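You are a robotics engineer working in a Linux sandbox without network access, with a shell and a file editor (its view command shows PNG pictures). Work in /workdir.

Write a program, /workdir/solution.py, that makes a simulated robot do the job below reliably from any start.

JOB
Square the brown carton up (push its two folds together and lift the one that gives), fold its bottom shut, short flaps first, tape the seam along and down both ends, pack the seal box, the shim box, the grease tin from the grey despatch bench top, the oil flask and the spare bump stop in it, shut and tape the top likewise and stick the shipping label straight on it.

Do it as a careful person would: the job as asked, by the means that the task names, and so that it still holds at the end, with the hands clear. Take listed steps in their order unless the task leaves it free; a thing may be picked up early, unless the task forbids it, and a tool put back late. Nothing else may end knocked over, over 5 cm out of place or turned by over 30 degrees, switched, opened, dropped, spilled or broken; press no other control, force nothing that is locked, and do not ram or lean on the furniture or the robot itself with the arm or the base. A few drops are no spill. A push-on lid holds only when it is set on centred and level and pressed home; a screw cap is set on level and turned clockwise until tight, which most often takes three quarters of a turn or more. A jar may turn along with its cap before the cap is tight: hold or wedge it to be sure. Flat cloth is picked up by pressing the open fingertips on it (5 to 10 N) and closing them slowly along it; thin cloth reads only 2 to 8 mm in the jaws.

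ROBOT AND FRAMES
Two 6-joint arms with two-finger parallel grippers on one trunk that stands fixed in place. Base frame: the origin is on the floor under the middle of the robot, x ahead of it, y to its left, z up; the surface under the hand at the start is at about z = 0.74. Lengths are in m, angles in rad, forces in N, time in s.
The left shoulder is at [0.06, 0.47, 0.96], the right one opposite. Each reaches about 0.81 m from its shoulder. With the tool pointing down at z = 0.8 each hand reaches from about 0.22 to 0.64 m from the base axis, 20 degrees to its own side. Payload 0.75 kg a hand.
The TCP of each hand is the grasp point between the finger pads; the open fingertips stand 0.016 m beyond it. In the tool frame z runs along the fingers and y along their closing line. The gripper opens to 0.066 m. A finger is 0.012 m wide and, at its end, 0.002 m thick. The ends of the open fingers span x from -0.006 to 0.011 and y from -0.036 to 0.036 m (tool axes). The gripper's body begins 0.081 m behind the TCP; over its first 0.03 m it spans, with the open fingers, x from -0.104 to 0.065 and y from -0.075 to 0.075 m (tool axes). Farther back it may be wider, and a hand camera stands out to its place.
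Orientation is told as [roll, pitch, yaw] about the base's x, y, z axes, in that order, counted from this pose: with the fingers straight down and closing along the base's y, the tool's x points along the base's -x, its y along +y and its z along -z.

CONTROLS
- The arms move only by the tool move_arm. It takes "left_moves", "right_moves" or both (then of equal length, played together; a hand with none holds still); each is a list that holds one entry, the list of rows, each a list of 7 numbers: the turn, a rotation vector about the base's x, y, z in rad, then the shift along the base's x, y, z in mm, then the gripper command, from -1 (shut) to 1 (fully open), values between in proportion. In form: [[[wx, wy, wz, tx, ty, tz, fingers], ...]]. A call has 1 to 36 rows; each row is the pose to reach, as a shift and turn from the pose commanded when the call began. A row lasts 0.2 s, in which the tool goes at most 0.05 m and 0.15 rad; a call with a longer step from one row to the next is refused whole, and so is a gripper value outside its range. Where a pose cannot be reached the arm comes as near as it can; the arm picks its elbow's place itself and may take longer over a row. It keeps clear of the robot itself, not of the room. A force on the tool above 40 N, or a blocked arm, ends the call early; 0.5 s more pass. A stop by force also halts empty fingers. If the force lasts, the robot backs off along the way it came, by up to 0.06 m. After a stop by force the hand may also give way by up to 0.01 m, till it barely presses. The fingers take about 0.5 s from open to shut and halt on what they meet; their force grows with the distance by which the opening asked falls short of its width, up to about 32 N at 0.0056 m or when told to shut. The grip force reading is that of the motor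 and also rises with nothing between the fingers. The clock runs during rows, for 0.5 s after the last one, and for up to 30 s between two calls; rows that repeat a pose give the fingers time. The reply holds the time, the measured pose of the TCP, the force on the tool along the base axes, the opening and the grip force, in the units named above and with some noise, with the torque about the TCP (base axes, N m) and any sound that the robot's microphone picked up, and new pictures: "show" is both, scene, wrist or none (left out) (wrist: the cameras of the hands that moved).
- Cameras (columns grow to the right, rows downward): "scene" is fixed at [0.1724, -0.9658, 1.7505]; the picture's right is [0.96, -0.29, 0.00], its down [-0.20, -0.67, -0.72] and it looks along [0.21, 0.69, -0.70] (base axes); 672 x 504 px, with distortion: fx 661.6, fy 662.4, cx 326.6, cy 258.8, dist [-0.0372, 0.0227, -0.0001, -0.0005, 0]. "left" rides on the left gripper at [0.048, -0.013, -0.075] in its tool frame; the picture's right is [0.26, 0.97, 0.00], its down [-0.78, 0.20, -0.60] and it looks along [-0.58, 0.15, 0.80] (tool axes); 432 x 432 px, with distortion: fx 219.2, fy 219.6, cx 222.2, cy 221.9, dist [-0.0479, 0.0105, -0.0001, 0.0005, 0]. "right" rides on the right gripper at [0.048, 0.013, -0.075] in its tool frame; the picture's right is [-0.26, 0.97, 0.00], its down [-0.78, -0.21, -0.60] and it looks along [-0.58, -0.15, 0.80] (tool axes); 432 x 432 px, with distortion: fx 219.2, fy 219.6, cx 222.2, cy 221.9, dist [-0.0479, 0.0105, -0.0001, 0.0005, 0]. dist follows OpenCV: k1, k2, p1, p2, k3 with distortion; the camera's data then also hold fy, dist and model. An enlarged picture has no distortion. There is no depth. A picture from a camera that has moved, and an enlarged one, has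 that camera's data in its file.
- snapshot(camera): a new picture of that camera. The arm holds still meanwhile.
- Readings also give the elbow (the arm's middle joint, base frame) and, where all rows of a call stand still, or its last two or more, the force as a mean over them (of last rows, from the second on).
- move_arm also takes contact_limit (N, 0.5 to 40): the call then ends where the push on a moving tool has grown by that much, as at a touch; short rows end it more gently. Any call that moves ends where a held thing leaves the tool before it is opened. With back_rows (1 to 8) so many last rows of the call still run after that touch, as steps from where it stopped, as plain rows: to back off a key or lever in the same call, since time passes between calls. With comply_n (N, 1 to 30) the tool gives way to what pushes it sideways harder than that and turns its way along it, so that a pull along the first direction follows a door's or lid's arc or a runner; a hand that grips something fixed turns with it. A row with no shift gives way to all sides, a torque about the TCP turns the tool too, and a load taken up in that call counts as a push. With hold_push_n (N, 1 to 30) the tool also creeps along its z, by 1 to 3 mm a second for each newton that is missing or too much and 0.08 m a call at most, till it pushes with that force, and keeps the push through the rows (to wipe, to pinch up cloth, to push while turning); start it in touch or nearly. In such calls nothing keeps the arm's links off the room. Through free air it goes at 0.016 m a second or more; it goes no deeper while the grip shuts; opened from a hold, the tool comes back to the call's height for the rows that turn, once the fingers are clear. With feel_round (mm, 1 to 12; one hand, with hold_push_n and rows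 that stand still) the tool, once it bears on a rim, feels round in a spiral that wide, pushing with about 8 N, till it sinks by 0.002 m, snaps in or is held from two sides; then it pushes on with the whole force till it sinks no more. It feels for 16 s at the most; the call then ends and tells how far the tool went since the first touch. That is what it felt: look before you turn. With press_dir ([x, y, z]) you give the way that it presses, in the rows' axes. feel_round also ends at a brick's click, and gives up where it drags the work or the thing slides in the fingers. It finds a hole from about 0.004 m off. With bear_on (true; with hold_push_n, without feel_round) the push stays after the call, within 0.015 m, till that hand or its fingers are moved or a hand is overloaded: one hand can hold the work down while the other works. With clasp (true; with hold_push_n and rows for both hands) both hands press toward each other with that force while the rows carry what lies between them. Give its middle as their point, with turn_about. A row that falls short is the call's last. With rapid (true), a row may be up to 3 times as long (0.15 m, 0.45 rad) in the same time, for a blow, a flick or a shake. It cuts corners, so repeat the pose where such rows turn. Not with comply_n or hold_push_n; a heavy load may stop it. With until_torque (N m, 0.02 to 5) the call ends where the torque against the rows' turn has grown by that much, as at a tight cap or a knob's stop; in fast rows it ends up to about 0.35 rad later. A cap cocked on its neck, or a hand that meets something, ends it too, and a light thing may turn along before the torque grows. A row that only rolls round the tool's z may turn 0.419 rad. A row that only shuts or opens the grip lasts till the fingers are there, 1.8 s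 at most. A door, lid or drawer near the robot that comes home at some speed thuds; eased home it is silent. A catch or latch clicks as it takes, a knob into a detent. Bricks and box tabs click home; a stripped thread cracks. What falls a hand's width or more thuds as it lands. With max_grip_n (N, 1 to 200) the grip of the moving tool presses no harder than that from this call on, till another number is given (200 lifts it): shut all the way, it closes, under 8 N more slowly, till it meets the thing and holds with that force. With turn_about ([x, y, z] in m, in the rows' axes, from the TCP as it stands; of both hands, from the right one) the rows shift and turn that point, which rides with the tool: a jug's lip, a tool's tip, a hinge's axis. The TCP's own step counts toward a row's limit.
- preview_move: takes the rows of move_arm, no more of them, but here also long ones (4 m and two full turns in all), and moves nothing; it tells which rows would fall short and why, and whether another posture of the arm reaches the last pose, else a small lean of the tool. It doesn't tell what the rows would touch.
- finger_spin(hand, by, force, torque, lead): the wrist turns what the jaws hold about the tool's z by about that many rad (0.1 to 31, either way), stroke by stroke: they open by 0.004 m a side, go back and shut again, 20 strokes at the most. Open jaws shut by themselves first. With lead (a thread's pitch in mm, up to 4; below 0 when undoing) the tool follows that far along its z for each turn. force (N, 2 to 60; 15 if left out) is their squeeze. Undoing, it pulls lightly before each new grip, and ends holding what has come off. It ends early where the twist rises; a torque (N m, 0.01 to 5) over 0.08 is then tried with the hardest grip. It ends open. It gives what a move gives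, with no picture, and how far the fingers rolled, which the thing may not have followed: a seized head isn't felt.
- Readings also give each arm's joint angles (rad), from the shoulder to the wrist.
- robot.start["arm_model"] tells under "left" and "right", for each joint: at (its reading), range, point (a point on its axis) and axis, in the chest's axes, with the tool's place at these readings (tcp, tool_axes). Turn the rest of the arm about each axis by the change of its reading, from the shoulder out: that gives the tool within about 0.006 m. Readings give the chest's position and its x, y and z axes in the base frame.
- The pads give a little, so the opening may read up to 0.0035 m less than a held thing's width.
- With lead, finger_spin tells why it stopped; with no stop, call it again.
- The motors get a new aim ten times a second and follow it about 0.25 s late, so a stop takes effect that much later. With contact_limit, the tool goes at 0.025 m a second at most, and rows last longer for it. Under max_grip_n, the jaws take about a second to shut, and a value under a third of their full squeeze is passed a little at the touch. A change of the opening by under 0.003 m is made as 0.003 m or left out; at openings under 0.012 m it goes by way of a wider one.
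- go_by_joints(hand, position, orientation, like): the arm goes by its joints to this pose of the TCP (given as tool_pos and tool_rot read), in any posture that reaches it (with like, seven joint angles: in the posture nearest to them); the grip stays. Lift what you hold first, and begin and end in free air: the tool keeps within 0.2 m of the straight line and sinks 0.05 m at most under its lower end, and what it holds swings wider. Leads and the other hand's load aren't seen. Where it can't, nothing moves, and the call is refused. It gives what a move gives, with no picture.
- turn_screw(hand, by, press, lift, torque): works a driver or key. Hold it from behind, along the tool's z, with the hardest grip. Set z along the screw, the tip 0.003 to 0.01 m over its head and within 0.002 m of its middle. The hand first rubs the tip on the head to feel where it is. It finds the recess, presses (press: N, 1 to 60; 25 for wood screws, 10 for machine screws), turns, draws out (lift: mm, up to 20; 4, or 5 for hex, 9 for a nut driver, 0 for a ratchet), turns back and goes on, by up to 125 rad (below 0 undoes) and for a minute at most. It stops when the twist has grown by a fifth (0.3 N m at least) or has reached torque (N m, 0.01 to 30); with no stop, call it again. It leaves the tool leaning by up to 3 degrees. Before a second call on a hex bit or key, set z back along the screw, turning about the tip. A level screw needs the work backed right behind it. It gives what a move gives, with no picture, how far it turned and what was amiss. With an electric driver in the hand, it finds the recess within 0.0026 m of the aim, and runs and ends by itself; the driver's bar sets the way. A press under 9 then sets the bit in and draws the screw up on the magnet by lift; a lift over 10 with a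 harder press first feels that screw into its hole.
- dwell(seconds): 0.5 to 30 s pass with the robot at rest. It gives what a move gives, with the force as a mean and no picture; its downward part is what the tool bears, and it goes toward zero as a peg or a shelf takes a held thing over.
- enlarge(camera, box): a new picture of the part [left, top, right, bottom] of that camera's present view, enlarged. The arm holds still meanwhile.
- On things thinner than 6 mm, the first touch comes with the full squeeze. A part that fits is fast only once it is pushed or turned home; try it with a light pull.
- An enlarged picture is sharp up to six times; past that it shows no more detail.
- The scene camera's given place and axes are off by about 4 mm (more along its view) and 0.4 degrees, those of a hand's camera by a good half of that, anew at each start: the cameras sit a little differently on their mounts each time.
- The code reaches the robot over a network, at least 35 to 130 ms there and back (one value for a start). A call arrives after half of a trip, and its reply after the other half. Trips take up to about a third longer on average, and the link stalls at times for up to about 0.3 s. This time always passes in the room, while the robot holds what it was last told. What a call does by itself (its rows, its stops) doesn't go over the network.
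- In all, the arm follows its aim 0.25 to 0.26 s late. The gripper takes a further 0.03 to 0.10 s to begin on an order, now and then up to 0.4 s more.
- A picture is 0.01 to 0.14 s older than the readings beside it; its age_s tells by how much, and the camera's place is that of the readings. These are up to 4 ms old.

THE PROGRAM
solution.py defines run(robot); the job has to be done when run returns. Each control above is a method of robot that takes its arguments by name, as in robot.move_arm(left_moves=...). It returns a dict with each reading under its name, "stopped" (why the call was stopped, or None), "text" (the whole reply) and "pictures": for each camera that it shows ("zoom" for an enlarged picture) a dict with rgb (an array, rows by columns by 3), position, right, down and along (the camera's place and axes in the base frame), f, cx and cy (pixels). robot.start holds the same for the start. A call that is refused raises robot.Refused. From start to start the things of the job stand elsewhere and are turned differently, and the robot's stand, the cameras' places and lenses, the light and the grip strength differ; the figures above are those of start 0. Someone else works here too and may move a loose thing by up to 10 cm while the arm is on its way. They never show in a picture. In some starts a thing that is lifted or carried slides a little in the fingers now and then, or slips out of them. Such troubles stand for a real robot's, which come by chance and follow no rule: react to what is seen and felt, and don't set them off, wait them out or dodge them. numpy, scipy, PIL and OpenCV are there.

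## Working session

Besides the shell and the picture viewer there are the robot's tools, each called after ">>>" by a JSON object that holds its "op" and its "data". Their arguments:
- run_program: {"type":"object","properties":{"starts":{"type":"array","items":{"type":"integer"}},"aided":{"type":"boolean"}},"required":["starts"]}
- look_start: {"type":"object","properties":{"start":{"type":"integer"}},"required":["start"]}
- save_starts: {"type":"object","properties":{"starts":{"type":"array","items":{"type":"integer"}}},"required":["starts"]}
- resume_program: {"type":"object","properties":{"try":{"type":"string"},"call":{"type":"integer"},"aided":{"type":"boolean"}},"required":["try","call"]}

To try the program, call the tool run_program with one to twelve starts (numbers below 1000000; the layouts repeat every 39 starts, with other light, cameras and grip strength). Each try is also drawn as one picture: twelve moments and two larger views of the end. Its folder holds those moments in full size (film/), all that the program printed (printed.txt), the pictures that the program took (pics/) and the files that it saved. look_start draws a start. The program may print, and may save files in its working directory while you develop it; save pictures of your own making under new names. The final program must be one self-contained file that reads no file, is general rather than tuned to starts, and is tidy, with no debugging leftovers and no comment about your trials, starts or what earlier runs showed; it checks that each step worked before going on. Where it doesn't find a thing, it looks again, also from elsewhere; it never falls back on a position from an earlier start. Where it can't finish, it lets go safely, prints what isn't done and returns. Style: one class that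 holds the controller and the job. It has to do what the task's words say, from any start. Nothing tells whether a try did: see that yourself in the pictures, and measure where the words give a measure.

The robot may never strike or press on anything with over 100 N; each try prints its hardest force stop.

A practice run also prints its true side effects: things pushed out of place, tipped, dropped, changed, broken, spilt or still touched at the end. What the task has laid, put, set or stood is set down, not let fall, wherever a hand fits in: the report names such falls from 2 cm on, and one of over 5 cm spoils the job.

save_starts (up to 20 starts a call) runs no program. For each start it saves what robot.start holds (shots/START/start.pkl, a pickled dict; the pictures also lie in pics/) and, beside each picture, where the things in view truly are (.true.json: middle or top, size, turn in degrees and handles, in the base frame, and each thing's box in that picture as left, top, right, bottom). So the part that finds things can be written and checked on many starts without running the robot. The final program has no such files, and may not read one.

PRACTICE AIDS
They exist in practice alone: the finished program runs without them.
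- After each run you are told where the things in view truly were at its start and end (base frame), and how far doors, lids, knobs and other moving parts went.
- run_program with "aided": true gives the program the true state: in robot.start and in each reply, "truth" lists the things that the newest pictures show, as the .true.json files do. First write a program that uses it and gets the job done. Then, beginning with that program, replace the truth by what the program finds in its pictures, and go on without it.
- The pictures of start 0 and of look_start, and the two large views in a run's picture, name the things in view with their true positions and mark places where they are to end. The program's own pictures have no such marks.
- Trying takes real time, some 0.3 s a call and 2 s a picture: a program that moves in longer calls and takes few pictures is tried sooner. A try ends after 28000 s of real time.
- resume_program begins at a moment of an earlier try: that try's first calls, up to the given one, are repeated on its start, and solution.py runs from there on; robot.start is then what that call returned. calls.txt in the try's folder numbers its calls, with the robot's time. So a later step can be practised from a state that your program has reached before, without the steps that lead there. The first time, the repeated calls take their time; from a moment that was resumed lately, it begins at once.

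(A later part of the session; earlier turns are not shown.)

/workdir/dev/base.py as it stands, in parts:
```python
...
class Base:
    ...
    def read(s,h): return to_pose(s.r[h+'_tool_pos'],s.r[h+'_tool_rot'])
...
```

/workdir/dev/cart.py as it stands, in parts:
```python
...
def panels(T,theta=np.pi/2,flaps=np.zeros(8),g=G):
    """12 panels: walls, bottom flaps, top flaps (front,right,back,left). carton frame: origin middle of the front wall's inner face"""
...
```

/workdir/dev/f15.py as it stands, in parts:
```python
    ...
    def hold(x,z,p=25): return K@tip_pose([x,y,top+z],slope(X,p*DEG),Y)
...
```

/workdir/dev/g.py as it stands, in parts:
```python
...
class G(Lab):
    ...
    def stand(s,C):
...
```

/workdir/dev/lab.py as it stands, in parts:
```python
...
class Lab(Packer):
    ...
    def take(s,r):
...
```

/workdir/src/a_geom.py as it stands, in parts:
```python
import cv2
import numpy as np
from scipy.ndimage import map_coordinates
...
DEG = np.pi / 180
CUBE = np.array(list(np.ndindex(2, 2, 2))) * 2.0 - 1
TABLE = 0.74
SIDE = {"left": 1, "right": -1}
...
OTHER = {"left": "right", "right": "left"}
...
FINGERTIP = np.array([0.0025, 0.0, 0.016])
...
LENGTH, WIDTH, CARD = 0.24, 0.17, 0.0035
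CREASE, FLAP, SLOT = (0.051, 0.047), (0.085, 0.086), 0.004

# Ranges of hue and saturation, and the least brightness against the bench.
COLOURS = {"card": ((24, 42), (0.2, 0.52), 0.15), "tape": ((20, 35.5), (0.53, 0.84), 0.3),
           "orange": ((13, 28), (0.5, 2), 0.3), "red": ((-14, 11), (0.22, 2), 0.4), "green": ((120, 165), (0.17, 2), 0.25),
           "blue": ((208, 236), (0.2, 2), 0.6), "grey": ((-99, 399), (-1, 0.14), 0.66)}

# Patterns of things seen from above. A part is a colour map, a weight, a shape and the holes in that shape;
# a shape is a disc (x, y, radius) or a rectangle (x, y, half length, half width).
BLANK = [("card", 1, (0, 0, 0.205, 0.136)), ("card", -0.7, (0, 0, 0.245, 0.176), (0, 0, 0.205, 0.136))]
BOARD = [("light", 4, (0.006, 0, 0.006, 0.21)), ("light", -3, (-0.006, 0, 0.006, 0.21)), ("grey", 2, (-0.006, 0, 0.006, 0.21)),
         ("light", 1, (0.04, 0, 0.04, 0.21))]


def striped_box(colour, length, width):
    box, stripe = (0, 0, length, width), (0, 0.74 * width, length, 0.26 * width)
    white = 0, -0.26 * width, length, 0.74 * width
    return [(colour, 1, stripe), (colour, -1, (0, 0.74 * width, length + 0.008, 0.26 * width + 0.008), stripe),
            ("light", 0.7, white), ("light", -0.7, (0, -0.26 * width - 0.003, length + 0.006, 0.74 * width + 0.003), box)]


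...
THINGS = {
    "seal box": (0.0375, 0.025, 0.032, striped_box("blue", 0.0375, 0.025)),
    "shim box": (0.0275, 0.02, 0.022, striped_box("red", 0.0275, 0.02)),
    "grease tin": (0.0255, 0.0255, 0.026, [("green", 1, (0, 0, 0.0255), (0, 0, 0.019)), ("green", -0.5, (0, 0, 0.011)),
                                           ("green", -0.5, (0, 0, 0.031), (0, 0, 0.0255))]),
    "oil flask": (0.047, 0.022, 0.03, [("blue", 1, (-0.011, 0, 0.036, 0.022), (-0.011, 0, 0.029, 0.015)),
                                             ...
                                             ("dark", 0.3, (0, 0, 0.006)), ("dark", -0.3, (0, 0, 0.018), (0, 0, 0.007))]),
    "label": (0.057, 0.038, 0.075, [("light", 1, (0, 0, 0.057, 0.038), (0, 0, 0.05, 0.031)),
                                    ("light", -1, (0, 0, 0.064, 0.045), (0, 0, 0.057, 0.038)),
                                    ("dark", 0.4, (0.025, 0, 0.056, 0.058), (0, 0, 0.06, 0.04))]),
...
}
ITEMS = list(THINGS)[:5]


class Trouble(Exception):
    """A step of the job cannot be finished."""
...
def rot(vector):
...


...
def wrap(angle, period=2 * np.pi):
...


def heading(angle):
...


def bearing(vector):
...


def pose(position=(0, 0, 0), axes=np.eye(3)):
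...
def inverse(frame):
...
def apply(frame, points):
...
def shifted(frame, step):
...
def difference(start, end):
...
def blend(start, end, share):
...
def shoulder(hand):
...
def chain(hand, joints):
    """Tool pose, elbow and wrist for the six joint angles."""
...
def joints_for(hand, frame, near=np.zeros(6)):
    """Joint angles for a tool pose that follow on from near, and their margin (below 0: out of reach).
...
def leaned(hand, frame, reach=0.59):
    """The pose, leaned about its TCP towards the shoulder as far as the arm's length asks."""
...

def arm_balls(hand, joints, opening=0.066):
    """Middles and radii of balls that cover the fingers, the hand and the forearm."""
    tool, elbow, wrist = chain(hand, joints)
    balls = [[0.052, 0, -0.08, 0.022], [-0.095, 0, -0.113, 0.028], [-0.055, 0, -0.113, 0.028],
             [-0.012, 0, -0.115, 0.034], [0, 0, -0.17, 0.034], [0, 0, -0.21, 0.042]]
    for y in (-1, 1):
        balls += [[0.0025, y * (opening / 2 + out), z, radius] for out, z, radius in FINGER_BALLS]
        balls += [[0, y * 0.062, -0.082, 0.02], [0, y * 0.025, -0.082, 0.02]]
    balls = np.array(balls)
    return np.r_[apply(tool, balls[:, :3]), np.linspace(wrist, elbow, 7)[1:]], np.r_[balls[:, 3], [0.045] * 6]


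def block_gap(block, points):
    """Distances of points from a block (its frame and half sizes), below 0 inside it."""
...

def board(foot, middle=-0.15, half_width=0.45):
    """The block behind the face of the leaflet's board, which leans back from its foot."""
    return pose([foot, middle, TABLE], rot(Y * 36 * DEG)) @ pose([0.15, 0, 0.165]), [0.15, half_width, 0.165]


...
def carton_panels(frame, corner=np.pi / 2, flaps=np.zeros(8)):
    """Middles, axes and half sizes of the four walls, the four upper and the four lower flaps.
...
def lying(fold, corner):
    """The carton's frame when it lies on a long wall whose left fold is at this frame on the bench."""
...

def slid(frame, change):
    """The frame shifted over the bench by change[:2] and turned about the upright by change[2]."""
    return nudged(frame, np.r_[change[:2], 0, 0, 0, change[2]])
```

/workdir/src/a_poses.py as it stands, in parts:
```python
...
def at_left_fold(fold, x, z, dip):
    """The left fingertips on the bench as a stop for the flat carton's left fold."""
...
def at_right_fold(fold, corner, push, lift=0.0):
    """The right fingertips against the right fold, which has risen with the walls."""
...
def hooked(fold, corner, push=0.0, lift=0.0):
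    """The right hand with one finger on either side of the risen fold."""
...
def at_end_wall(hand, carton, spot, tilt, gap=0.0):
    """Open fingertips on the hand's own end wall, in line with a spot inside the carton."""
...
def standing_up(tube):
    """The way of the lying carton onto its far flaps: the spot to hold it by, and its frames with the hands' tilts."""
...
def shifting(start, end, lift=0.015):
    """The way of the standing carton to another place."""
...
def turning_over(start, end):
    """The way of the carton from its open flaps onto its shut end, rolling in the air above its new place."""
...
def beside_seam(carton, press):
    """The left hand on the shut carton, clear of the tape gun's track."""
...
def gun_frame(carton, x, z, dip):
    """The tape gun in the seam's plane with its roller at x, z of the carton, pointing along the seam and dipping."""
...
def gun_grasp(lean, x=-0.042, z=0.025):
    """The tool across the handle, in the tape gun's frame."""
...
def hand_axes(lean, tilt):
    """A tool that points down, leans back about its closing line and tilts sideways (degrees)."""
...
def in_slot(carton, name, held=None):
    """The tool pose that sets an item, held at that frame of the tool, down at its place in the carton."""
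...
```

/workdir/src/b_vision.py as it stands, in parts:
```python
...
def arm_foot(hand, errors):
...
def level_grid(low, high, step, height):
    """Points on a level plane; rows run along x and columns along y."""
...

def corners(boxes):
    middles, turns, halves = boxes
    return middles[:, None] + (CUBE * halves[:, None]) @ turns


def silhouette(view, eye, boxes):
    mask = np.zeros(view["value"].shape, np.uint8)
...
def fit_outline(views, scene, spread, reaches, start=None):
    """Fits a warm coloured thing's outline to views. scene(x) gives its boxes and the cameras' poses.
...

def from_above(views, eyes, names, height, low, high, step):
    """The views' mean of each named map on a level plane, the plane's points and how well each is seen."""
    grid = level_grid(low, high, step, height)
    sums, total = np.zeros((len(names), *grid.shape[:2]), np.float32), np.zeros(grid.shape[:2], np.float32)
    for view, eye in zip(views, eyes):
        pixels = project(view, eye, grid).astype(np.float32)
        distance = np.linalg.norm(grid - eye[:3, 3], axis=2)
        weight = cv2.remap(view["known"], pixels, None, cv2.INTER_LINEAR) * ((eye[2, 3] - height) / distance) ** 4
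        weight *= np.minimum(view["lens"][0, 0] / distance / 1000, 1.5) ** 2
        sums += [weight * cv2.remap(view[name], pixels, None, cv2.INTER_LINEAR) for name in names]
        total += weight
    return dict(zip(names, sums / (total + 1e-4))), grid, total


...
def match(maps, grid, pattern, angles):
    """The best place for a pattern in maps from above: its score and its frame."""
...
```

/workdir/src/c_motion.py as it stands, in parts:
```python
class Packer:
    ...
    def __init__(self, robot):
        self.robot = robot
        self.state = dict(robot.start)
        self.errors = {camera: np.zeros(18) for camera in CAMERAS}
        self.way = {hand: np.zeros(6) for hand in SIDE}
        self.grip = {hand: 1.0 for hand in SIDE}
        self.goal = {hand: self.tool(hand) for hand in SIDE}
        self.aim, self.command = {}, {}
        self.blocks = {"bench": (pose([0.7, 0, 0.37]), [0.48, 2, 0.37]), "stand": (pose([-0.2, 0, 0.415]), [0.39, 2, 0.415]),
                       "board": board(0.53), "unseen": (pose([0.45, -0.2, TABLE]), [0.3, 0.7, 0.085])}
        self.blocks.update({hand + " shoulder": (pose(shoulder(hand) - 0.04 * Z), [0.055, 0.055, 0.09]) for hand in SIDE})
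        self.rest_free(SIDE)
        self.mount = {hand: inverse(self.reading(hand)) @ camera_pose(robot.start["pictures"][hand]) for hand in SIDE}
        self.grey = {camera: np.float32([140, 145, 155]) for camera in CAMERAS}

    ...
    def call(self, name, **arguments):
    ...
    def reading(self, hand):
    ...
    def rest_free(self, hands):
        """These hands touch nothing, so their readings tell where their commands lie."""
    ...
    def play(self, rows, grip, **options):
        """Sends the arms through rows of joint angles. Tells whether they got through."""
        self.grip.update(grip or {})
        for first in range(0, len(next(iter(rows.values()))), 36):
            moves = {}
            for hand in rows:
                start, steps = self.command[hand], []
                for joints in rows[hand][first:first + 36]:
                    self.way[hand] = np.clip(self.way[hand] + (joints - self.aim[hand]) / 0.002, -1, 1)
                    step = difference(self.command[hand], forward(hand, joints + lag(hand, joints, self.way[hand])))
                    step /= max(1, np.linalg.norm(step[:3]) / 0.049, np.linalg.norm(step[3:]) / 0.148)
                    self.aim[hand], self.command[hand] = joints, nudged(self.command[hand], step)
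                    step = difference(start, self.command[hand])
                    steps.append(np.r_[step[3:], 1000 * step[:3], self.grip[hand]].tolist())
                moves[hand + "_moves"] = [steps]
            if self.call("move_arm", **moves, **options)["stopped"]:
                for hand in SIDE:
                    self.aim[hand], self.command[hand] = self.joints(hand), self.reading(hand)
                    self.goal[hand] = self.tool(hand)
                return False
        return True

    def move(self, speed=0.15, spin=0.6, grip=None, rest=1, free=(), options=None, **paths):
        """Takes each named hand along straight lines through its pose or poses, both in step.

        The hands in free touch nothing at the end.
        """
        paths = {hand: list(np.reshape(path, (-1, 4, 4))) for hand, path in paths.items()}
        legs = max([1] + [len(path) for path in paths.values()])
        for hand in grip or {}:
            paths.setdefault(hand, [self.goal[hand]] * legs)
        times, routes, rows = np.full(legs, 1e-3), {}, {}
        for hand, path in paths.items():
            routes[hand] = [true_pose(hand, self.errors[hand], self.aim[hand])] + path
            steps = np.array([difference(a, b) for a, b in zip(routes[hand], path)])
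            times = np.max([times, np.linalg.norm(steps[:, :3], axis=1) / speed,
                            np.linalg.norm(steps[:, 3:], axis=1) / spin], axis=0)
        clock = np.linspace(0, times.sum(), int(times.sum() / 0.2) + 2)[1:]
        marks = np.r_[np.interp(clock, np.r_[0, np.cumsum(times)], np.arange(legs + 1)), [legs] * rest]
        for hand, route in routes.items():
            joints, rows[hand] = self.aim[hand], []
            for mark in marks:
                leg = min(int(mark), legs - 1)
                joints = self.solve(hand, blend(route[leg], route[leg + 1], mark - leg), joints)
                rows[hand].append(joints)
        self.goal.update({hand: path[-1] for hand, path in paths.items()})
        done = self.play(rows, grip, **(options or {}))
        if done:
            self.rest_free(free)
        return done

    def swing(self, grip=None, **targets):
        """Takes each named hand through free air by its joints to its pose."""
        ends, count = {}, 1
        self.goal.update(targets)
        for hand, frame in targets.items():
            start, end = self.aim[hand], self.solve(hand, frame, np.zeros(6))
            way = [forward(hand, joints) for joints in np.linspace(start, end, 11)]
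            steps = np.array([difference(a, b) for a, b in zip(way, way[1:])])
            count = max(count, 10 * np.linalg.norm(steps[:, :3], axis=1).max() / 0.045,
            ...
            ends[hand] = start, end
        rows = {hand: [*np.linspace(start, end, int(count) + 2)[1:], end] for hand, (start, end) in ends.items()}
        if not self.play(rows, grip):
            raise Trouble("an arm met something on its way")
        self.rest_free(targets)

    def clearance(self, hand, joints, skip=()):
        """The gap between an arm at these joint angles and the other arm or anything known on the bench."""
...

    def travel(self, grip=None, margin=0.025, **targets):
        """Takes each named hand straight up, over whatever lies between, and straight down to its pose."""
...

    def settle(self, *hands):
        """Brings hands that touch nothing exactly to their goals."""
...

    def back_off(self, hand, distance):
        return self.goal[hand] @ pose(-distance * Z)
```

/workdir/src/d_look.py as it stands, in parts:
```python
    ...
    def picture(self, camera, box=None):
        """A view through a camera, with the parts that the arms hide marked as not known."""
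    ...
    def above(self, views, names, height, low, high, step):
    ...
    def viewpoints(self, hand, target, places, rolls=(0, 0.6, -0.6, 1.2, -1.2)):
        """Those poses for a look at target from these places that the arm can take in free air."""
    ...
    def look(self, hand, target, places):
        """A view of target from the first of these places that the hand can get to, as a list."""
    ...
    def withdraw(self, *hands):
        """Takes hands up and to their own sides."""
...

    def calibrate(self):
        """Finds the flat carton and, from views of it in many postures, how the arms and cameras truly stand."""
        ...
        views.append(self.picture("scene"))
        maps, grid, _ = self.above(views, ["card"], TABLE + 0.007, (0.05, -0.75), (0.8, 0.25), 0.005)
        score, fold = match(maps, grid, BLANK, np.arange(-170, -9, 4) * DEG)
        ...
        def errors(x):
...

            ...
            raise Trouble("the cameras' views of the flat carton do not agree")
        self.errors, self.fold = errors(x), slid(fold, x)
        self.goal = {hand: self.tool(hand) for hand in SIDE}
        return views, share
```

```bash
cd /workdir; python3 - <<'E'
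def sub(p,a,b,n=1):
    s=open(p).read(); assert a in s,(p,a); open(p,'w').write(s.replace(a,b) if n==0 else s.replace(a,b,n))
sub('src/a_geom.py','''CREASE, FLAP, SLOT = (0.051, 0.047), (0.085, 0.086), 0.004
''','''CREASE, FLAP, SLOT = (0.051, 0.047), (0.085, 0.086), 0.004
ON_FLAPS, ON_END = CREASE[0] + FLAP[0], CREASE[0] + CARD
OPEN, SHUT = np.zeros(4), np.full(4, np.pi / 2)
LABEL_Y = 0.038

# Each item's place in the carton, and the hand's lean and tilt (degrees) that let it in between the flaps.
SLOTS = {"seal box": (-0.035, -0.04, 0, -24), "shim box": (-0.083, 0.013, -24, 8), "grease tin": (0.08, 0.012, 38, 8),
         "oil flask": (0.0, 0.04, 9, 24), "spare bump stop": (0.034, -0.04, 21, -26)}

# The tape gun in its own frame (x along the handle, z along the roll's axle): its roller, and balls that cover it.
ROLLER = np.array([0.1415, -0.05, 0.029])
GUN_BALLS = np.array([[0.036, 0.01, 0.029, 0.056], [*ROLLER, 0.028], [0.1, -0.03, 0.029, 0.03], [-0.14, -0.0165, 0.029, 0.02]])
''')
sub('src/a_geom.py','''("light", 0.7, white), ("light", -0.7, (0, -0.26 * width - 0.003, length + 0.006, 0.74 * width + 0.003), box)]''',
'''("light", 0.7, white), ("light", -0.7, around, box), (colour, -1, around)]''')
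sub('src/a_geom.py','''    white = 0, -0.26 * width, length, 0.74 * width
''','''    white, around = (0, -0.26 * width, length, 0.74 * width), (0, -0.26 * width - 0.004, length + 0.006, 0.74 * width + 0.002)
''')
sub('src/a_geom.py','''[("green", 1, (0, 0, 0.0255), (0, 0, 0.019)), ("green", -0.5, (0, 0, 0.011)),
                                           ("green", -0.5, (0''','''[("green", 1.4, (0, 0, 0.0255), (0, 0, 0.019)), ("green", -0.6, (0, 0, 0.011)),
                                           ("green", -0.7, (0''')
sub('src/a_geom.py','''[("light", 1, (0, 0, 0.057, 0.038), (0, 0, 0.05, 0.031)),
                                    ("light", -1, (0''','''[("light", 1.3, (0, 0, 0.057, 0.038), (0, 0, 0.05, 0.031)),
                                    ("light", -1.3, (0''')
sub('src/a_geom.py','''ITEMS = list(THINGS)[:5]
''','')
sub('src/a_geom.py','''def arm_balls(hand, joints, opening=0.066):
    """Middles and radii of balls that cover the fingers, the hand and the forearm."""
    tool, elbow, wrist = chain(hand, joints)
    balls = [[0.052, 0, -0.08, 0.022],''','''def arm_balls(hand, joints, opening=0.066, load=()):
    """Middles and radii of balls that cover the fingers, what they hold, the hand and the forearm."""
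    tool, elbow, wrist = chain(hand, joints)
    balls = [*load, [0.052, 0, -0.08, 0.022],''')
sub('src/a_geom.py','''def slid(frame, change):''','''def standing(x, y, turn, height):
    return pose([x, y, TABLE + height], rot(Z * turn))


def corners(boxes):
    middles, turns, halves = boxes
    return middles[:, None] + (CUBE * halves[:, None]) @ turns


def grounded(frame, corner, flaps):
    """The carton's frame, raised or lowered until the carton rests on the bench."""
    return shifted(frame, (TABLE - corners(carton_panels(frame, corner, flaps))[..., 2].min()) * Z)


def carton_block(frame, corner, flaps):
    points = corners(carton_panels(np.eye(4), corner, flaps)).reshape(-1, 3)
    return frame @ pose((points.max(axis=0) + points.min(axis=0)) / 2), np.ptp(points, axis=0) / 2


def carton_points(frame, corner=np.pi / 2, flaps=np.zeros(8)):
    """Points spread over all the carton's panels."""
    middles, turns, halves = carton_panels(frame, corner, flaps)
    spots = np.array([[x, y, 0] for x in np.linspace(-1, 1, 7) for y in (-1, 0, 1)])
    return (middles[:, None] + (spots * halves[:, None]) @ turns).reshape(-1, 3)


def thing_block(name, place):
    """The block that a thing takes up; the label's block is that of its feeder."""
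    length, width, height, _ = THINGS[name]
    if name == "label":
        return place @ pose([0.0135, 0, height / 2]), np.array([0.072, 0.062, height / 2])
    return place @ pose(height / 2 * Z), np.array([length, width, height / 2])


def slid(frame, change):''')
sub('src/b_vision.py','''def corners(boxes):
    middles, turns, halves = boxes
    return middles[:, None] + (CUBE * halves[:, None]) @ turns


''','')
sub('src/b_vision.py','''def from_above(''','''def search(score, spread, rounds=7, count=60):
    """Seeks the best scoring x near 0 by ever narrower random draws."""
    chance, x, spread = np.random.default_rng(0), np.zeros(len(spread)), np.array(spread, float)
    for _ in range(rounds):
        draws = np.r_[[x], x + spread * chance.normal(size=(count, len(x)))]
        best = draws[np.argsort([-score(draw) for draw in draws])[:count // 6]]
        x, spread = best.mean(axis=0), 0.3 * spread + 0.7 * best.std(axis=0)
    return x


def from_above(''')
p='src/c_motion.py'
sub(p,'''"stand": (pose([-0.2, 0, 0.415]), [0.39, 2, 0.415]),''','''"stand": (pose([-0.2, 0, 0.415]), [0.383, 0.61, 0.415]),''')
sub(p,'''        self.aim, self.command = {}, {}
''','''        self.aim, self.command, self.places, self.held = {}, {}, {}, {}
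''')
sub(p,'''        """Sends the arms through rows of joint angles. Tells whether they got through."""''','''        """Sends the arms through rows of joint angles."""''')
sub(p,'''            if self.call("move_arm", **moves, **options)["stopped"]:
                for hand in SIDE:
                    self.aim[hand], self.command[hand] = self.joints(hand), self.reading(hand)
                    self.goal[hand] = self.tool(hand)
                return False
        return True
''','''            reply = self.call("move_arm", **moves, **options)
            if reply["stopped"]:
                for hand in SIDE:
                    self.aim[hand], self.command[hand] = self.joints(hand), self.reading(hand)
                    self.goal[hand] = self.tool(hand)
                raise Trouble(f"a move was stopped ({reply['stopped']})")
            self.rest_free([hand for hand in rows if f"{hand} hand out of reach" in reply["text"]])
''')
sub(p,'''        done = self.play(rows, grip, **(options or {}))
        if done:
            self.rest_free(free)
        return done
''','''        self.play(rows, grip, **(options or {}))
        self.rest_free(free)
''')
sub(p,'''        if not self.play(rows, grip):
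            raise Trouble("an arm met something on its way")
''','''        self.play(rows, grip)
''')
s=open(p).read(); a=s.index('    def clearance('); b=s.index('    def travel(')
s=s[:a]+'''    def balls(self, hand, joints):
        """Middles and radii of balls that cover an arm and what it holds."""
        load = []
        if hand in self.held:
            name, frame = self.held[hand]
            load = [[*apply(frame, ball[:3]), ball[3]] for ball in thing_balls(name)]
        middles, radii = arm_balls(hand, joints + self.errors[hand][:6], 0.033 * (self.grip[hand] + 1), load)
        return apply(arm_foot(hand, self.errors[hand]), middles), radii

    def clearance(self, hand, joints):
        """The gap between an arm at these joint angles and the other arm or anything known on the bench."""
        middles, radii = self.balls(hand, joints)
        others, sizes = self.balls(OTHER[hand], self.aim[OTHER[hand]])
        gaps = np.linalg.norm(middles[:, None] - others, axis=2).T - sizes[:, None]
        return (np.vstack([gaps] + [block_gap(block, middles) for block in self.blocks.values()]) - radii).min()

'''+s[b:]
s=s.replace('''    def back_off(self, hand, distance):
        return self.goal[hand] @ pose(-distance * Z)
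''','''    def back_off(self, hand, distance):
        return self.goal[hand] @ pose(-distance * Z)

    def raised(self, hand, height):
        return leaned(hand, shifted(self.goal[hand], height * Z))

    def opening(self, hand):
        return self.state[hand + "_opening"]
''')
open(p,'w').write(s)
sub('src/a_geom.py','''def slid(frame, change):''','''def thing_balls(name):
    """Balls that cover a thing, in its own frame."""
    length, width, height, _ = THINGS[name]
    return GUN_BALLS if name == "tape gun" else [[x * (length - width), 0, height / 2, 1.3 * width] for x in (-1, 1)]


def slid(frame, change):''')
p='src/d_look.py'; s=open(p).read(); a=s.index('    def calibrate('); b=s.index('        maps, grid, _ = self.above(views, ["card"]')
s=s[:a]+'''    def overview(self):
        """Views that together show the whole bench."""
        views = []
        for hand, targets in (("right", [(0.42, -0.6), (0.48, -0.22)]), ("left", [(0.36, -0.04), (0.55, 0.2), (0.32, 0.28)])):
            for x, y in targets:
                places = [(x - back, y + SIDE[hand] * 0.04, z) for back in (0.06, 0.1, 0.15) for z in (1.14, 1.2)]
                views += self.look(hand, [x, y, TABLE], places)
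            self.withdraw(hand)
        return views + [self.picture("scene")]

    def views_of(self, target, hands, turn=0.0):
        """Views of target by these hands, each from its own side, and by the scene camera."""
        frames = {}
        for hand in hands:
            way = bearing(shoulder(hand) - target) + SIDE[hand] * turn
            places = [target + out * heading(way + aside) + up * Z
                      for out, up in ((0.22, 0.3), (0.27, 0.26), (0.16, 0.35)) for aside in (0, 0.4, -0.4)]
            frames.update({hand: frame for frame in islice(self.viewpoints(hand, target, places), 1)})
        if frames:
            self.travel(**frames)
        return [self.picture(camera) for camera in [*frames, "scene"]]

    def calibrate(self, views):
        """Finds the flat carton and, from views of it in many postures, how the arms and cameras truly stand."""
        views = list(views)
'''+s[b:]
s=s.replace('''        self.errors, self.fold = errors(x), slid(fold, x)
        self.goal = {hand: self.tool(hand) for hand in SIDE}
        return views, share
''','''        self.errors = errors(x)
        self.goal = {hand: self.tool(hand) for hand in SIDE}
        self.note_carton(lying(slid(fold, x), 2 * DEG), 2 * DEG, np.zeros(8))

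    def note_carton(self, frame, corner, flaps):
        self.carton, self.corner, self.flaps = grounded(frame, corner, flaps), corner, np.array(flaps)
        self.blocks["carton"] = carton_block(self.carton, corner, flaps)

    def locate(self, hands=SIDE, corner=0.1, flaps=0.05):
        """Looks where the carton is and how it is folded. Corner and flaps tell how unsure these angles are."""
        spread = np.r_[0.03, 0.03, 0.15, corner, np.broadcast_to(flaps, 4)]
        for turn in (0, 0.6, -0.5):
            views = self.views_of(self.carton[:3, 3], hands, turn)
            eyes = [self.eye(view) for view in views]
            worth = [(view["card"] + view["tape"] - 0.5) * view["known"] * (np.linalg.norm((eye - self.carton)[:3, 3]) / view["lens"][0, 0]) ** 2
                     for view, eye in zip(views, eyes)]

            def state(x):
                angles = self.corner + x[3], self.flaps + np.r_[x[4:], np.zeros(4)]
                return grounded(slid(self.carton, x), *angles), *angles

            def cover(x):
                boxes = carton_panels(*state(x))
                return sum(cv2.sumElems(part * silhouette(view, eye, boxes))[0] for view, eye, part in zip(views, eyes, worth))

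            starts = [np.zeros(8), search(cover, spread * (1 + 3 * abs(turn)))]
            fits = [fit_outline(views, lambda x: (carton_panels(*state(x)), eyes), spread, (0.02, 0.01, 0.005, 0.003), start)
                    for start in starts]
            x, share = max(fits, key=lambda fit: fit[1])
            if share > 0.45:
                self.note_carton(*state(x))
                return share
        raise Trouble("the carton was not found in the shape that it should have")

    def find(self, name, views, low, high, step, angles=np.arange(0, 360, 10) * DEG):
        """Where a thing stands on the bench within these bounds, or None."""
        length, width, height, pattern = THINGS[name]
        maps, grid, _ = self.above(views, {part[0] for part in pattern}, TABLE + height, low, high, step)
        score, frame = match(maps, grid, pattern, [0] if length == width else angles)
        return shifted(frame, -height * Z) if score > 0.52 else None

    def find_near(self, name, views, place, within=0.13):
        """Finds a thing near a place, first roughly and then closely, and notes where it is."""
        size = THINGS[name][0] + 0.02
        place = self.find(name, views, place[:2, 3] - size - within, place[:2, 3] + size + within, 0.003)
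        if place is not None:
            angles = bearing(place[:, 0]) + np.arange(-10, 10.1) * DEG
            place = self.find(name, views, place[:2, 3] - size, place[:2, 3] + size, 0.0012, angles)
        if place is not None:
            self.places[name], self.blocks[name] = place, thing_block(name, place)
        return place

    def spot(self, name):
        """Looks for a thing from close by where it was last, then from elsewhere, then all over the bench."""
        if name in self.places:
            target = apply(self.places[name], THINGS[name][2] * Z)
            hand = min(SIDE, key=lambda hand: np.linalg.norm(target - shoulder(hand)) - 0.03 * SIDE[hand])
            way = bearing(shoulder(hand) - target)
            for aside, height in ((0, 0.25), (1.2, 0.32), (-1.2, 0.32)):
                places = [target + out * heading(way + aside) + height * Z for out in (0.04, 0.08, 0.12, 0.17, 0.22)]
                if self.find_near(name, self.look(hand, target, places), self.places[name]) is not None:
                    return self.places[name]
        if self.find_near(name, self.overview(), pose([0.45, -0.55 if name == "tape gun" else 0, TABLE]), 0.45) is None:
            raise Trouble(f"the {name} was not found")
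        return self.places[name]
''')
open(p,'w').write(s)
sub('src/a_geom.py','import cv2\n','from itertools import islice, product\n\nimport cv2\n')
E
cat > src/e_bench.py <<'E'

    # ------------------------------------------------------------ the bench and the places for the work

    def survey(self):
        """Finds the carton, the bench's edges, the leaflet's board and everything else."""
        views = self.overview()
        self.calibrate(views)
        maps, grid, _ = self.above(views, ["card", "grey", "light"], TABLE, (0.12, -0.6), (0.85, 0.6), 0.004)
        top, step = np.maximum(maps["card"], maps["grey"]), [1, 1, 1, -1, -1, -1]
        self.near_edge = grid[np.convolve(top[:70, 25:200].mean(axis=1), step, "valid").argmax() + 3, 0, 0]
        self.left_edge = grid[0, np.convolve(top[50:120, 190:].mean(axis=0), step, "valid").argmin() + 193, 1]
        foot = match({name: maps[name][90:, :225] for name in maps}, grid[90:, :225], BOARD, np.arange(-15, 16, 2) * DEG)[1]
        self.blocks["board"] = board(foot, 0.215)
        for name in THINGS:
            if self.find_near(name, views, pose([0.45, -0.6 if name == "tape gun" else 0.1, TABLE]), 0.35) is None:
                self.spot(name)
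        del self.blocks["unseen"]

    def sweep(self, poses, points):
        """Balls that cover these hand poses and carton points, and the arms' least margin."""
        middles, radii, least = [np.reshape(points, (-1, 3))], [np.full(np.size(points) // 3, 0.005)], np.inf
        for hand, frame in poses:
            joints, margin = joints_for(hand, frame)
            balls = arm_balls(hand, joints)
            middles, radii, least = middles + [balls[0]], radii + [balls[1]], min(least, margin)
        return np.concatenate(middles), np.concatenate(radii), least

    def best_place(self, places, needs, fixed=("label", "tape gun", "board", "stand")):
        """The first of the places where the work has room and is within reach, else the one that comes nearest to it."""
        best = -np.inf, None, None
        for place in places:
            middles, radii, margin = self.sweep(*needs(place))
            gap = min((block_gap(self.blocks[name], middles) - radii).min() for name in fixed)
            merit = min(gap, margin / 7, 0.02)
            if merit > best[0] + 0.001:
                best = merit, place, (middles, radii)
            if merit >= 0.02:
                break
        return best[1:]

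    def places_near(self, x, y, degrees, height, turns):
        """Frames on the bench about a wanted one, nearest first."""
        steps = product((0, 0.02, 0.04, -0.02), np.arange(-0.18, 0.07, 0.02), turns)
        steps = sorted(steps, key=lambda step: np.linalg.norm(np.array(step) * [1.3, 1, 0.003]))
        return [standing(x + dx, y + dy, (degrees + turn) * DEG, height) for dx, dy, turn in steps]

    def plan(self):
        """Chooses the places for squaring, taping and packing, and notes what part of the bench they take."""

        def clasps(spot, way, gap=0.04):
            return [(hand, at_end_wall(hand, frame, spot, tilt, gap)) for frame, tilt in way for hand in SIDE]

        def squaring(fold):
            poses = [("left", at_left_fold(fold, -0.02, 0, 51 * DEG)), ("right", at_right_fold(fold, 0, -0.015)),
                     ("right", hooked(fold, 20 * DEG, -0.02)), ("right", hooked(fold, 137 * DEG))]
            spot, way = standing_up(lying(fold, np.pi / 2))
            points = [carton_points(lying(fold, corner), corner) for corner in np.array([2, 135]) * DEG]
            return poses + clasps(spot, way[::2]) + clasps(*shifting(way[-1][0], way[-1][0]))[:2], points

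        def taping(low):
            poses, held = [], gun_grasp(52)
            for carton in (low, shifted(low, FLAP[0] * Z - CARD * Z)):
                poses += clasps(0.025 * Z, [(carton, 56 * DEG)])
                poses += [(hand, on(hand, carton, degrees)) for hand in SIDE
                          for on, degrees in ((on_short_flap, 0), (on_short_flap, 150), (on_long_flap, 0), (on_long_flap, 90))]
                poses += [("left", beside_seam(carton, 0)), ("right", gun_frame(carton, 0.14, 0, 90) @ held)]
                poses += [("right", gun_frame(carton, x, z, dip) @ held) for x, z, dip in ((0.14, 0.1, 90), (-0.15, 0, 35), (-0.16, 0, 56))]
            gun = [apply(gun_frame(low, x, 0, dip), GUN_BALLS[:, :3] + [0.02, 0.04, 0]) for x, dip in ((0.14, 90), (-0.16, 56))]
            return poses, np.concatenate([carton_points(low, flaps=np.r_[OPEN, SHUT]), *gun])

        def packing(carton):
            poses = [("left", shifted(in_slot(carton, name), rise * Z)) for name in SLOTS for rise in (0, 0.1)]
            poses += clasps(*turning_over(shifted(self.work_place, FLAP[0] * Z), carton), 0)[4::3]
            poses += clasps(0.025 * Z, [(carton, 56 * DEG)]) + clasps(-0.025 * Z, [(carton @ pose(axes=rot(X * np.pi)), -34 * DEG)])
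            return poses, carton_points(carton, flaps=np.r_[OPEN, SHUT])

        edge = self.near_edge
        self.fold_place, first = self.best_place(self.places_near(max(0.37, edge + 0.11), 0.04, -90, 0, (0, 8, -8, 16, -16)), squaring)
        self.work_place, second = self.best_place(self.places_near(max(0.35, edge + 0.12), -0.1, -38, ON_END, (0, 8, -8, -16)), taping)
        self.pack_place, third = self.best_place(self.places_near(max(0.35, edge + 0.13), -0.05, -68, ON_END, (0, 8, -8, 16)), packing)
        stood = standing_up(lying(self.fold_place, np.pi / 2))[1][-1][0]
        points = [carton_points(lying(fold, 0.03), 0.03) for fold in self.drag_way()]
        points += [carton_points(blend(*ends, share)) for ends in ((stood, self.work_place), (self.pack_place, self.work_place))
                   for share in (0, 0.3, 0.6)]
        middles, radii = (np.concatenate(parts) for parts in zip(first, second, third, self.sweep([], points)[:2]))
        low = middles[:, 2] - radii < TABLE + 0.05
        self.taken = middles[low, :2], radii[low]

    def spare_room(self, name, place):
        """How far an item at this place is from the part of the bench that the work takes."""
        middles, radii = self.taken
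        frame, half = thing_block(name, place)
        return (block_gap((frame, half), np.c_[middles, np.full(len(radii), frame[2, 3])]) - radii).min()

    # ------------------------------------------------------------ items

    def merit(self, hand, frame, blocks):
        """How well a hand can get to a pose among blocks: its least gap or joint margin, in m, up to 12 mm."""
        joints, margin = joints_for(hand, frame)
        if margin < 0:
            return margin
        middles, radii = arm_balls(hand, joints)
        gap = min((block_gap(block, middles) - radii).min() for block in blocks)
        return min(gap, margin / 10, joints_for(hand, leaned(hand, shifted(frame, 0.06 * Z)), joints)[1] / 5, 0.012)

    def around(self, name, **instead):
        """The blocks round a thing; the hands' fingertips may come down to the bench and to flat card."""
        blocks = {**self.blocks, **instead}
        return [(shifted(frame, -0.01 * Z), half) if other == "bench" or other == "carton" and min(half) < 0.01 else (frame, half)
                for other, (frame, half) in blocks.items() if other != name]

    def grasps(self, name, hand, place, leans, blocks):
        """Usable tool poses round an item at this place, the most fitting first."""
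        length, width, height, _ = THINGS[name]
        middle = np.array([-0.008 * (name == "oil flask"), 0, height / 2])
        home = bearing(place[:3, 3] - shoulder(hand)) - bearing(place[:, 0])
        turns = home + np.arange(0, 360, 20) * DEG if length == width else np.array([0, np.pi])
        found = []
        for lean, tilt, turn in product(leans, (0, 12, -12) if length != width else [0], turns):
            grasp = pose(middle, rot(Z * turn) @ hand_axes(lean, tilt)) @ pose(-FINGERTIP)
            merit = self.merit(hand, place @ grasp, blocks)
            if merit > -0.002:
                found.append((merit - 2e-4 * (abs(lean - leans[0]) + abs(tilt)) - 1e-3 * abs(wrap(turn - home)), grasp))
        return [grasp for _, grasp in sorted(found, key=lambda entry: -entry[0])]

    def packing_grasps(self, name, place, offsets=(0, 10, -10, 20, -20)):
        """Grasps by which an item can be set level into the carton when that stands ready for packing."""
        blocks = self.around(name, carton=carton_block(self.pack_place, np.pi / 2, np.r_[OPEN, SHUT]))
        return self.grasps(name, "left", place, SLOTS[name][2] + np.array(offsets), blocks)

    def pick(self, name, hand, choose, force):
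        """Grips a thing by the grasp that choose gives for its place, with a last look on the way down."""
        for _ in range(4):
            place = self.places[name]
            grasp = choose(place)
            self.travel(grip={hand: 1}, **{hand: place @ grasp @ pose(-0.09 * Z)})
            if self.find_near(name, [self.picture(hand)], place) is None:
                self.spot(name)
            elif np.abs(difference(place, self.places[name]) * [1, 1, 0, 0, 0, 0.1]).max() < 0.015:
                break
        else:
            raise Trouble(f"the {name} is not where it was seen")
        target = self.places[name] @ grasp
        self.move(free=[hand], **{hand: target @ pose(-0.045 * Z)})
        self.settle(hand)
        self.move(speed=0.05, **{hand: target})
        self.move(grip={hand: -1}, rest=7, options={"max_grip_n": force})
        self.held[hand] = name, inverse(self.tool(hand)) @ self.places[name]
        del self.blocks[name]

    def holds(self, hand):
        """Whether the jaws stand at the width of what they should hold."""
        name = self.held[hand][0]
        return -0.011 < self.opening(hand) - (0.022 if name == "tape gun" else 2 * THINGS[name][1]) < 0.005

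    def take_item(self, name, hand, choose):
        """Picks an item up, after a look at how it sits between the fingers."""
        self.pick(name, hand, choose, 10)
        meant = self.held[hand][1]
        place = self.find_near(name, [self.picture(hand)], self.places[name], 0.02)
        self.blocks.pop(name, None)
        if place is not None:
            self.held[hand] = name, inverse(self.tool(hand)) @ place
        if not self.holds(hand) or np.linalg.norm((self.held[hand][1] - meant)[:3, 3]) > 0.015:
            self.release(hand)
            raise Trouble(f"the {name} was not gripped properly")
        self.move(speed=0.1, free=[hand], **{hand: self.raised(hand, 0.07)})

    def release(self, hand, gap=0.008):
        """Opens the jaws a little, and notes where the thing now stands."""
        name, frame = self.held.pop(hand)
        place = self.tool(hand) @ frame
        self.places[name] = standing(*place[:2, 3], bearing(place[:, 0]), 0)
        self.blocks[name] = thing_block(name, self.places[name])
        self.move(grip={hand: min(1.0, (self.opening(hand) + gap + 0.002) / 0.033 - 1)}, rest=3)

    def set_down(self, hand, place):
        """Sets what the hand holds down on the bench."""
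        name, frame = self.held[hand]
        target = shifted(place @ inverse(frame), 0.001 * Z)
        self.travel(**{hand: leaned(hand, shifted(target, 0.07 * Z))})
        self.move(free=[hand], **{hand: shifted(target, 0.02 * Z)})
        self.move(speed=0.02, **{hand: target})
        if not self.holds(hand):
            raise Trouble(f"the {name} slipped out")
        self.release(hand, 0.016)
        self.move(free=[hand], speed=0.1, **{hand: [self.back_off(hand, 0.04), leaned(hand, shifted(self.back_off(hand, 0.04), 0.05 * Z))]})

    def ready(self, name, place):
        return self.spare_room(name, place) > 0.015 and len(self.packing_grasps(name, place)) > 0

    def parking(self, name, hand, grasp, final=True):
        """A free place for an item held by this grasp: out of the work's way if final, else just nearer to the left arm."""
        size, blocks = THINGS[name][0], self.around(name)
        spots = level_grid((max(self.near_edge, 0.2) + size + 0.01, -0.2), (0.66, self.left_edge - size - 0.005), 0.02, TABLE).reshape(-1, 3)
        others = [block for other, block in self.blocks.items() if other not in (name, "bench")]
        free = np.min([block_gap(block, spots + 0.01 * Z) for block in others], axis=0) - size
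        away = (np.linalg.norm(spots[:, None, :2] - self.taken[0], axis=2) - self.taken[1]).min(axis=1) - size
        far = np.linalg.norm((spots - shoulder("left"))[:, :2], axis=1)
        now = np.linalg.norm((self.places[name][:3, 3] - shoulder("left"))[:2])
        usable = (free > 0.012) & (away > 0.005 if final else far < now - 0.06)
        worth = np.minimum(free, 0.035) + final * np.minimum(away, 0.04) - (0.1 if final else 1) * np.abs(far - 0.35)
        for k in sorted(np.nonzero(usable)[0], key=lambda k: -worth[k])[:60]:
            home = bearing(spots[k] - shoulder(hand)) - bearing(-grasp[:, 0])
            for turn in (0, 0.7, -0.7, 1.5, -1.5, 2.3, -2.3):
                place = standing(*spots[k, :2], home + turn, 0)
                if self.merit(hand, place @ grasp, blocks) > 0.006 and (not final or self.ready(name, place)):
                    return place
        return None

    def park(self, name):
        """Moves an item out of the work's way, or at least towards the left arm."""
        self.spot(name)
        if self.ready(name, self.places[name]):
            return
        lean = SLOTS[name][2]
        for final, (hand, leans) in product((True, False), (("left", [max(lean, 0), 10, 25, 40, 50, -20]), ("right", [45, 30, 15, 0]))):
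            for grasp in self.grasps(name, hand, self.places[name], leans, self.around(name))[:4]:
                place = self.parking(name, hand, grasp, final)
                if place is not None:
                    self.withdraw(OTHER[hand])
                    self.take_item(name, hand, lambda seen: self.checked(name, hand, seen, grasp))
                    return self.set_down(hand, place)
        raise Trouble(f"there is no way to move the {name} aside")

    def checked(self, name, hand, place, grasp):
        if self.merit(hand, place @ grasp, self.around(name)) < -0.006:
            raise Trouble(f"the {name} cannot be gripped as planned")
        return grasp

    def clear_bench(self):
        """Moves aside the items that are in the work's way or that could not be packed from where they are."""
        for _ in range(4):
            names = [name for name in SLOTS if not self.ready(name, self.places[name])]
            for name in sorted(names, key=lambda name: -self.places[name][1, 3]):
                try:
                    self.park(name)
                except Trouble as trouble:
                    self.recover(trouble)
        for name in SLOTS:
            if self.spare_room(name, self.places[name]) < 0:
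                raise Trouble(f"the {name} is still in the way")
E
python3 - <<'E'
def sub(p,a,b,n=1):
    s=open(p).read(); assert a in s,(p,a); open(p,'w').write(s.replace(a,b) if n==0 else s.replace(a,b,n))
sub('/workdir/src/a_geom.py','''def board(foot, middle=-0.15, half_width=0.45):
    """The block behind the face of the leaflet's board, which leans back from its foot."""
    return pose([foot, middle, TABLE], rot(Y * 36 * DEG)) @ pose([0.15, 0, 0.165]), [0.15, half_width, 0.165]''','''def board(foot, half_width):
    """The block behind the face of the leaflet's board, which leans back from its foot."""
    return foot @ pose(axes=rot(Y * 36 * DEG)) @ pose([0.15, 0, 0.165]), [0.15, half_width, 0.165]''')
sub('/workdir/src/c_motion.py','board(0.53)','board(pose([0.53, -0.15, TABLE]), 0.45)')
E
```

```text
(no output)
```

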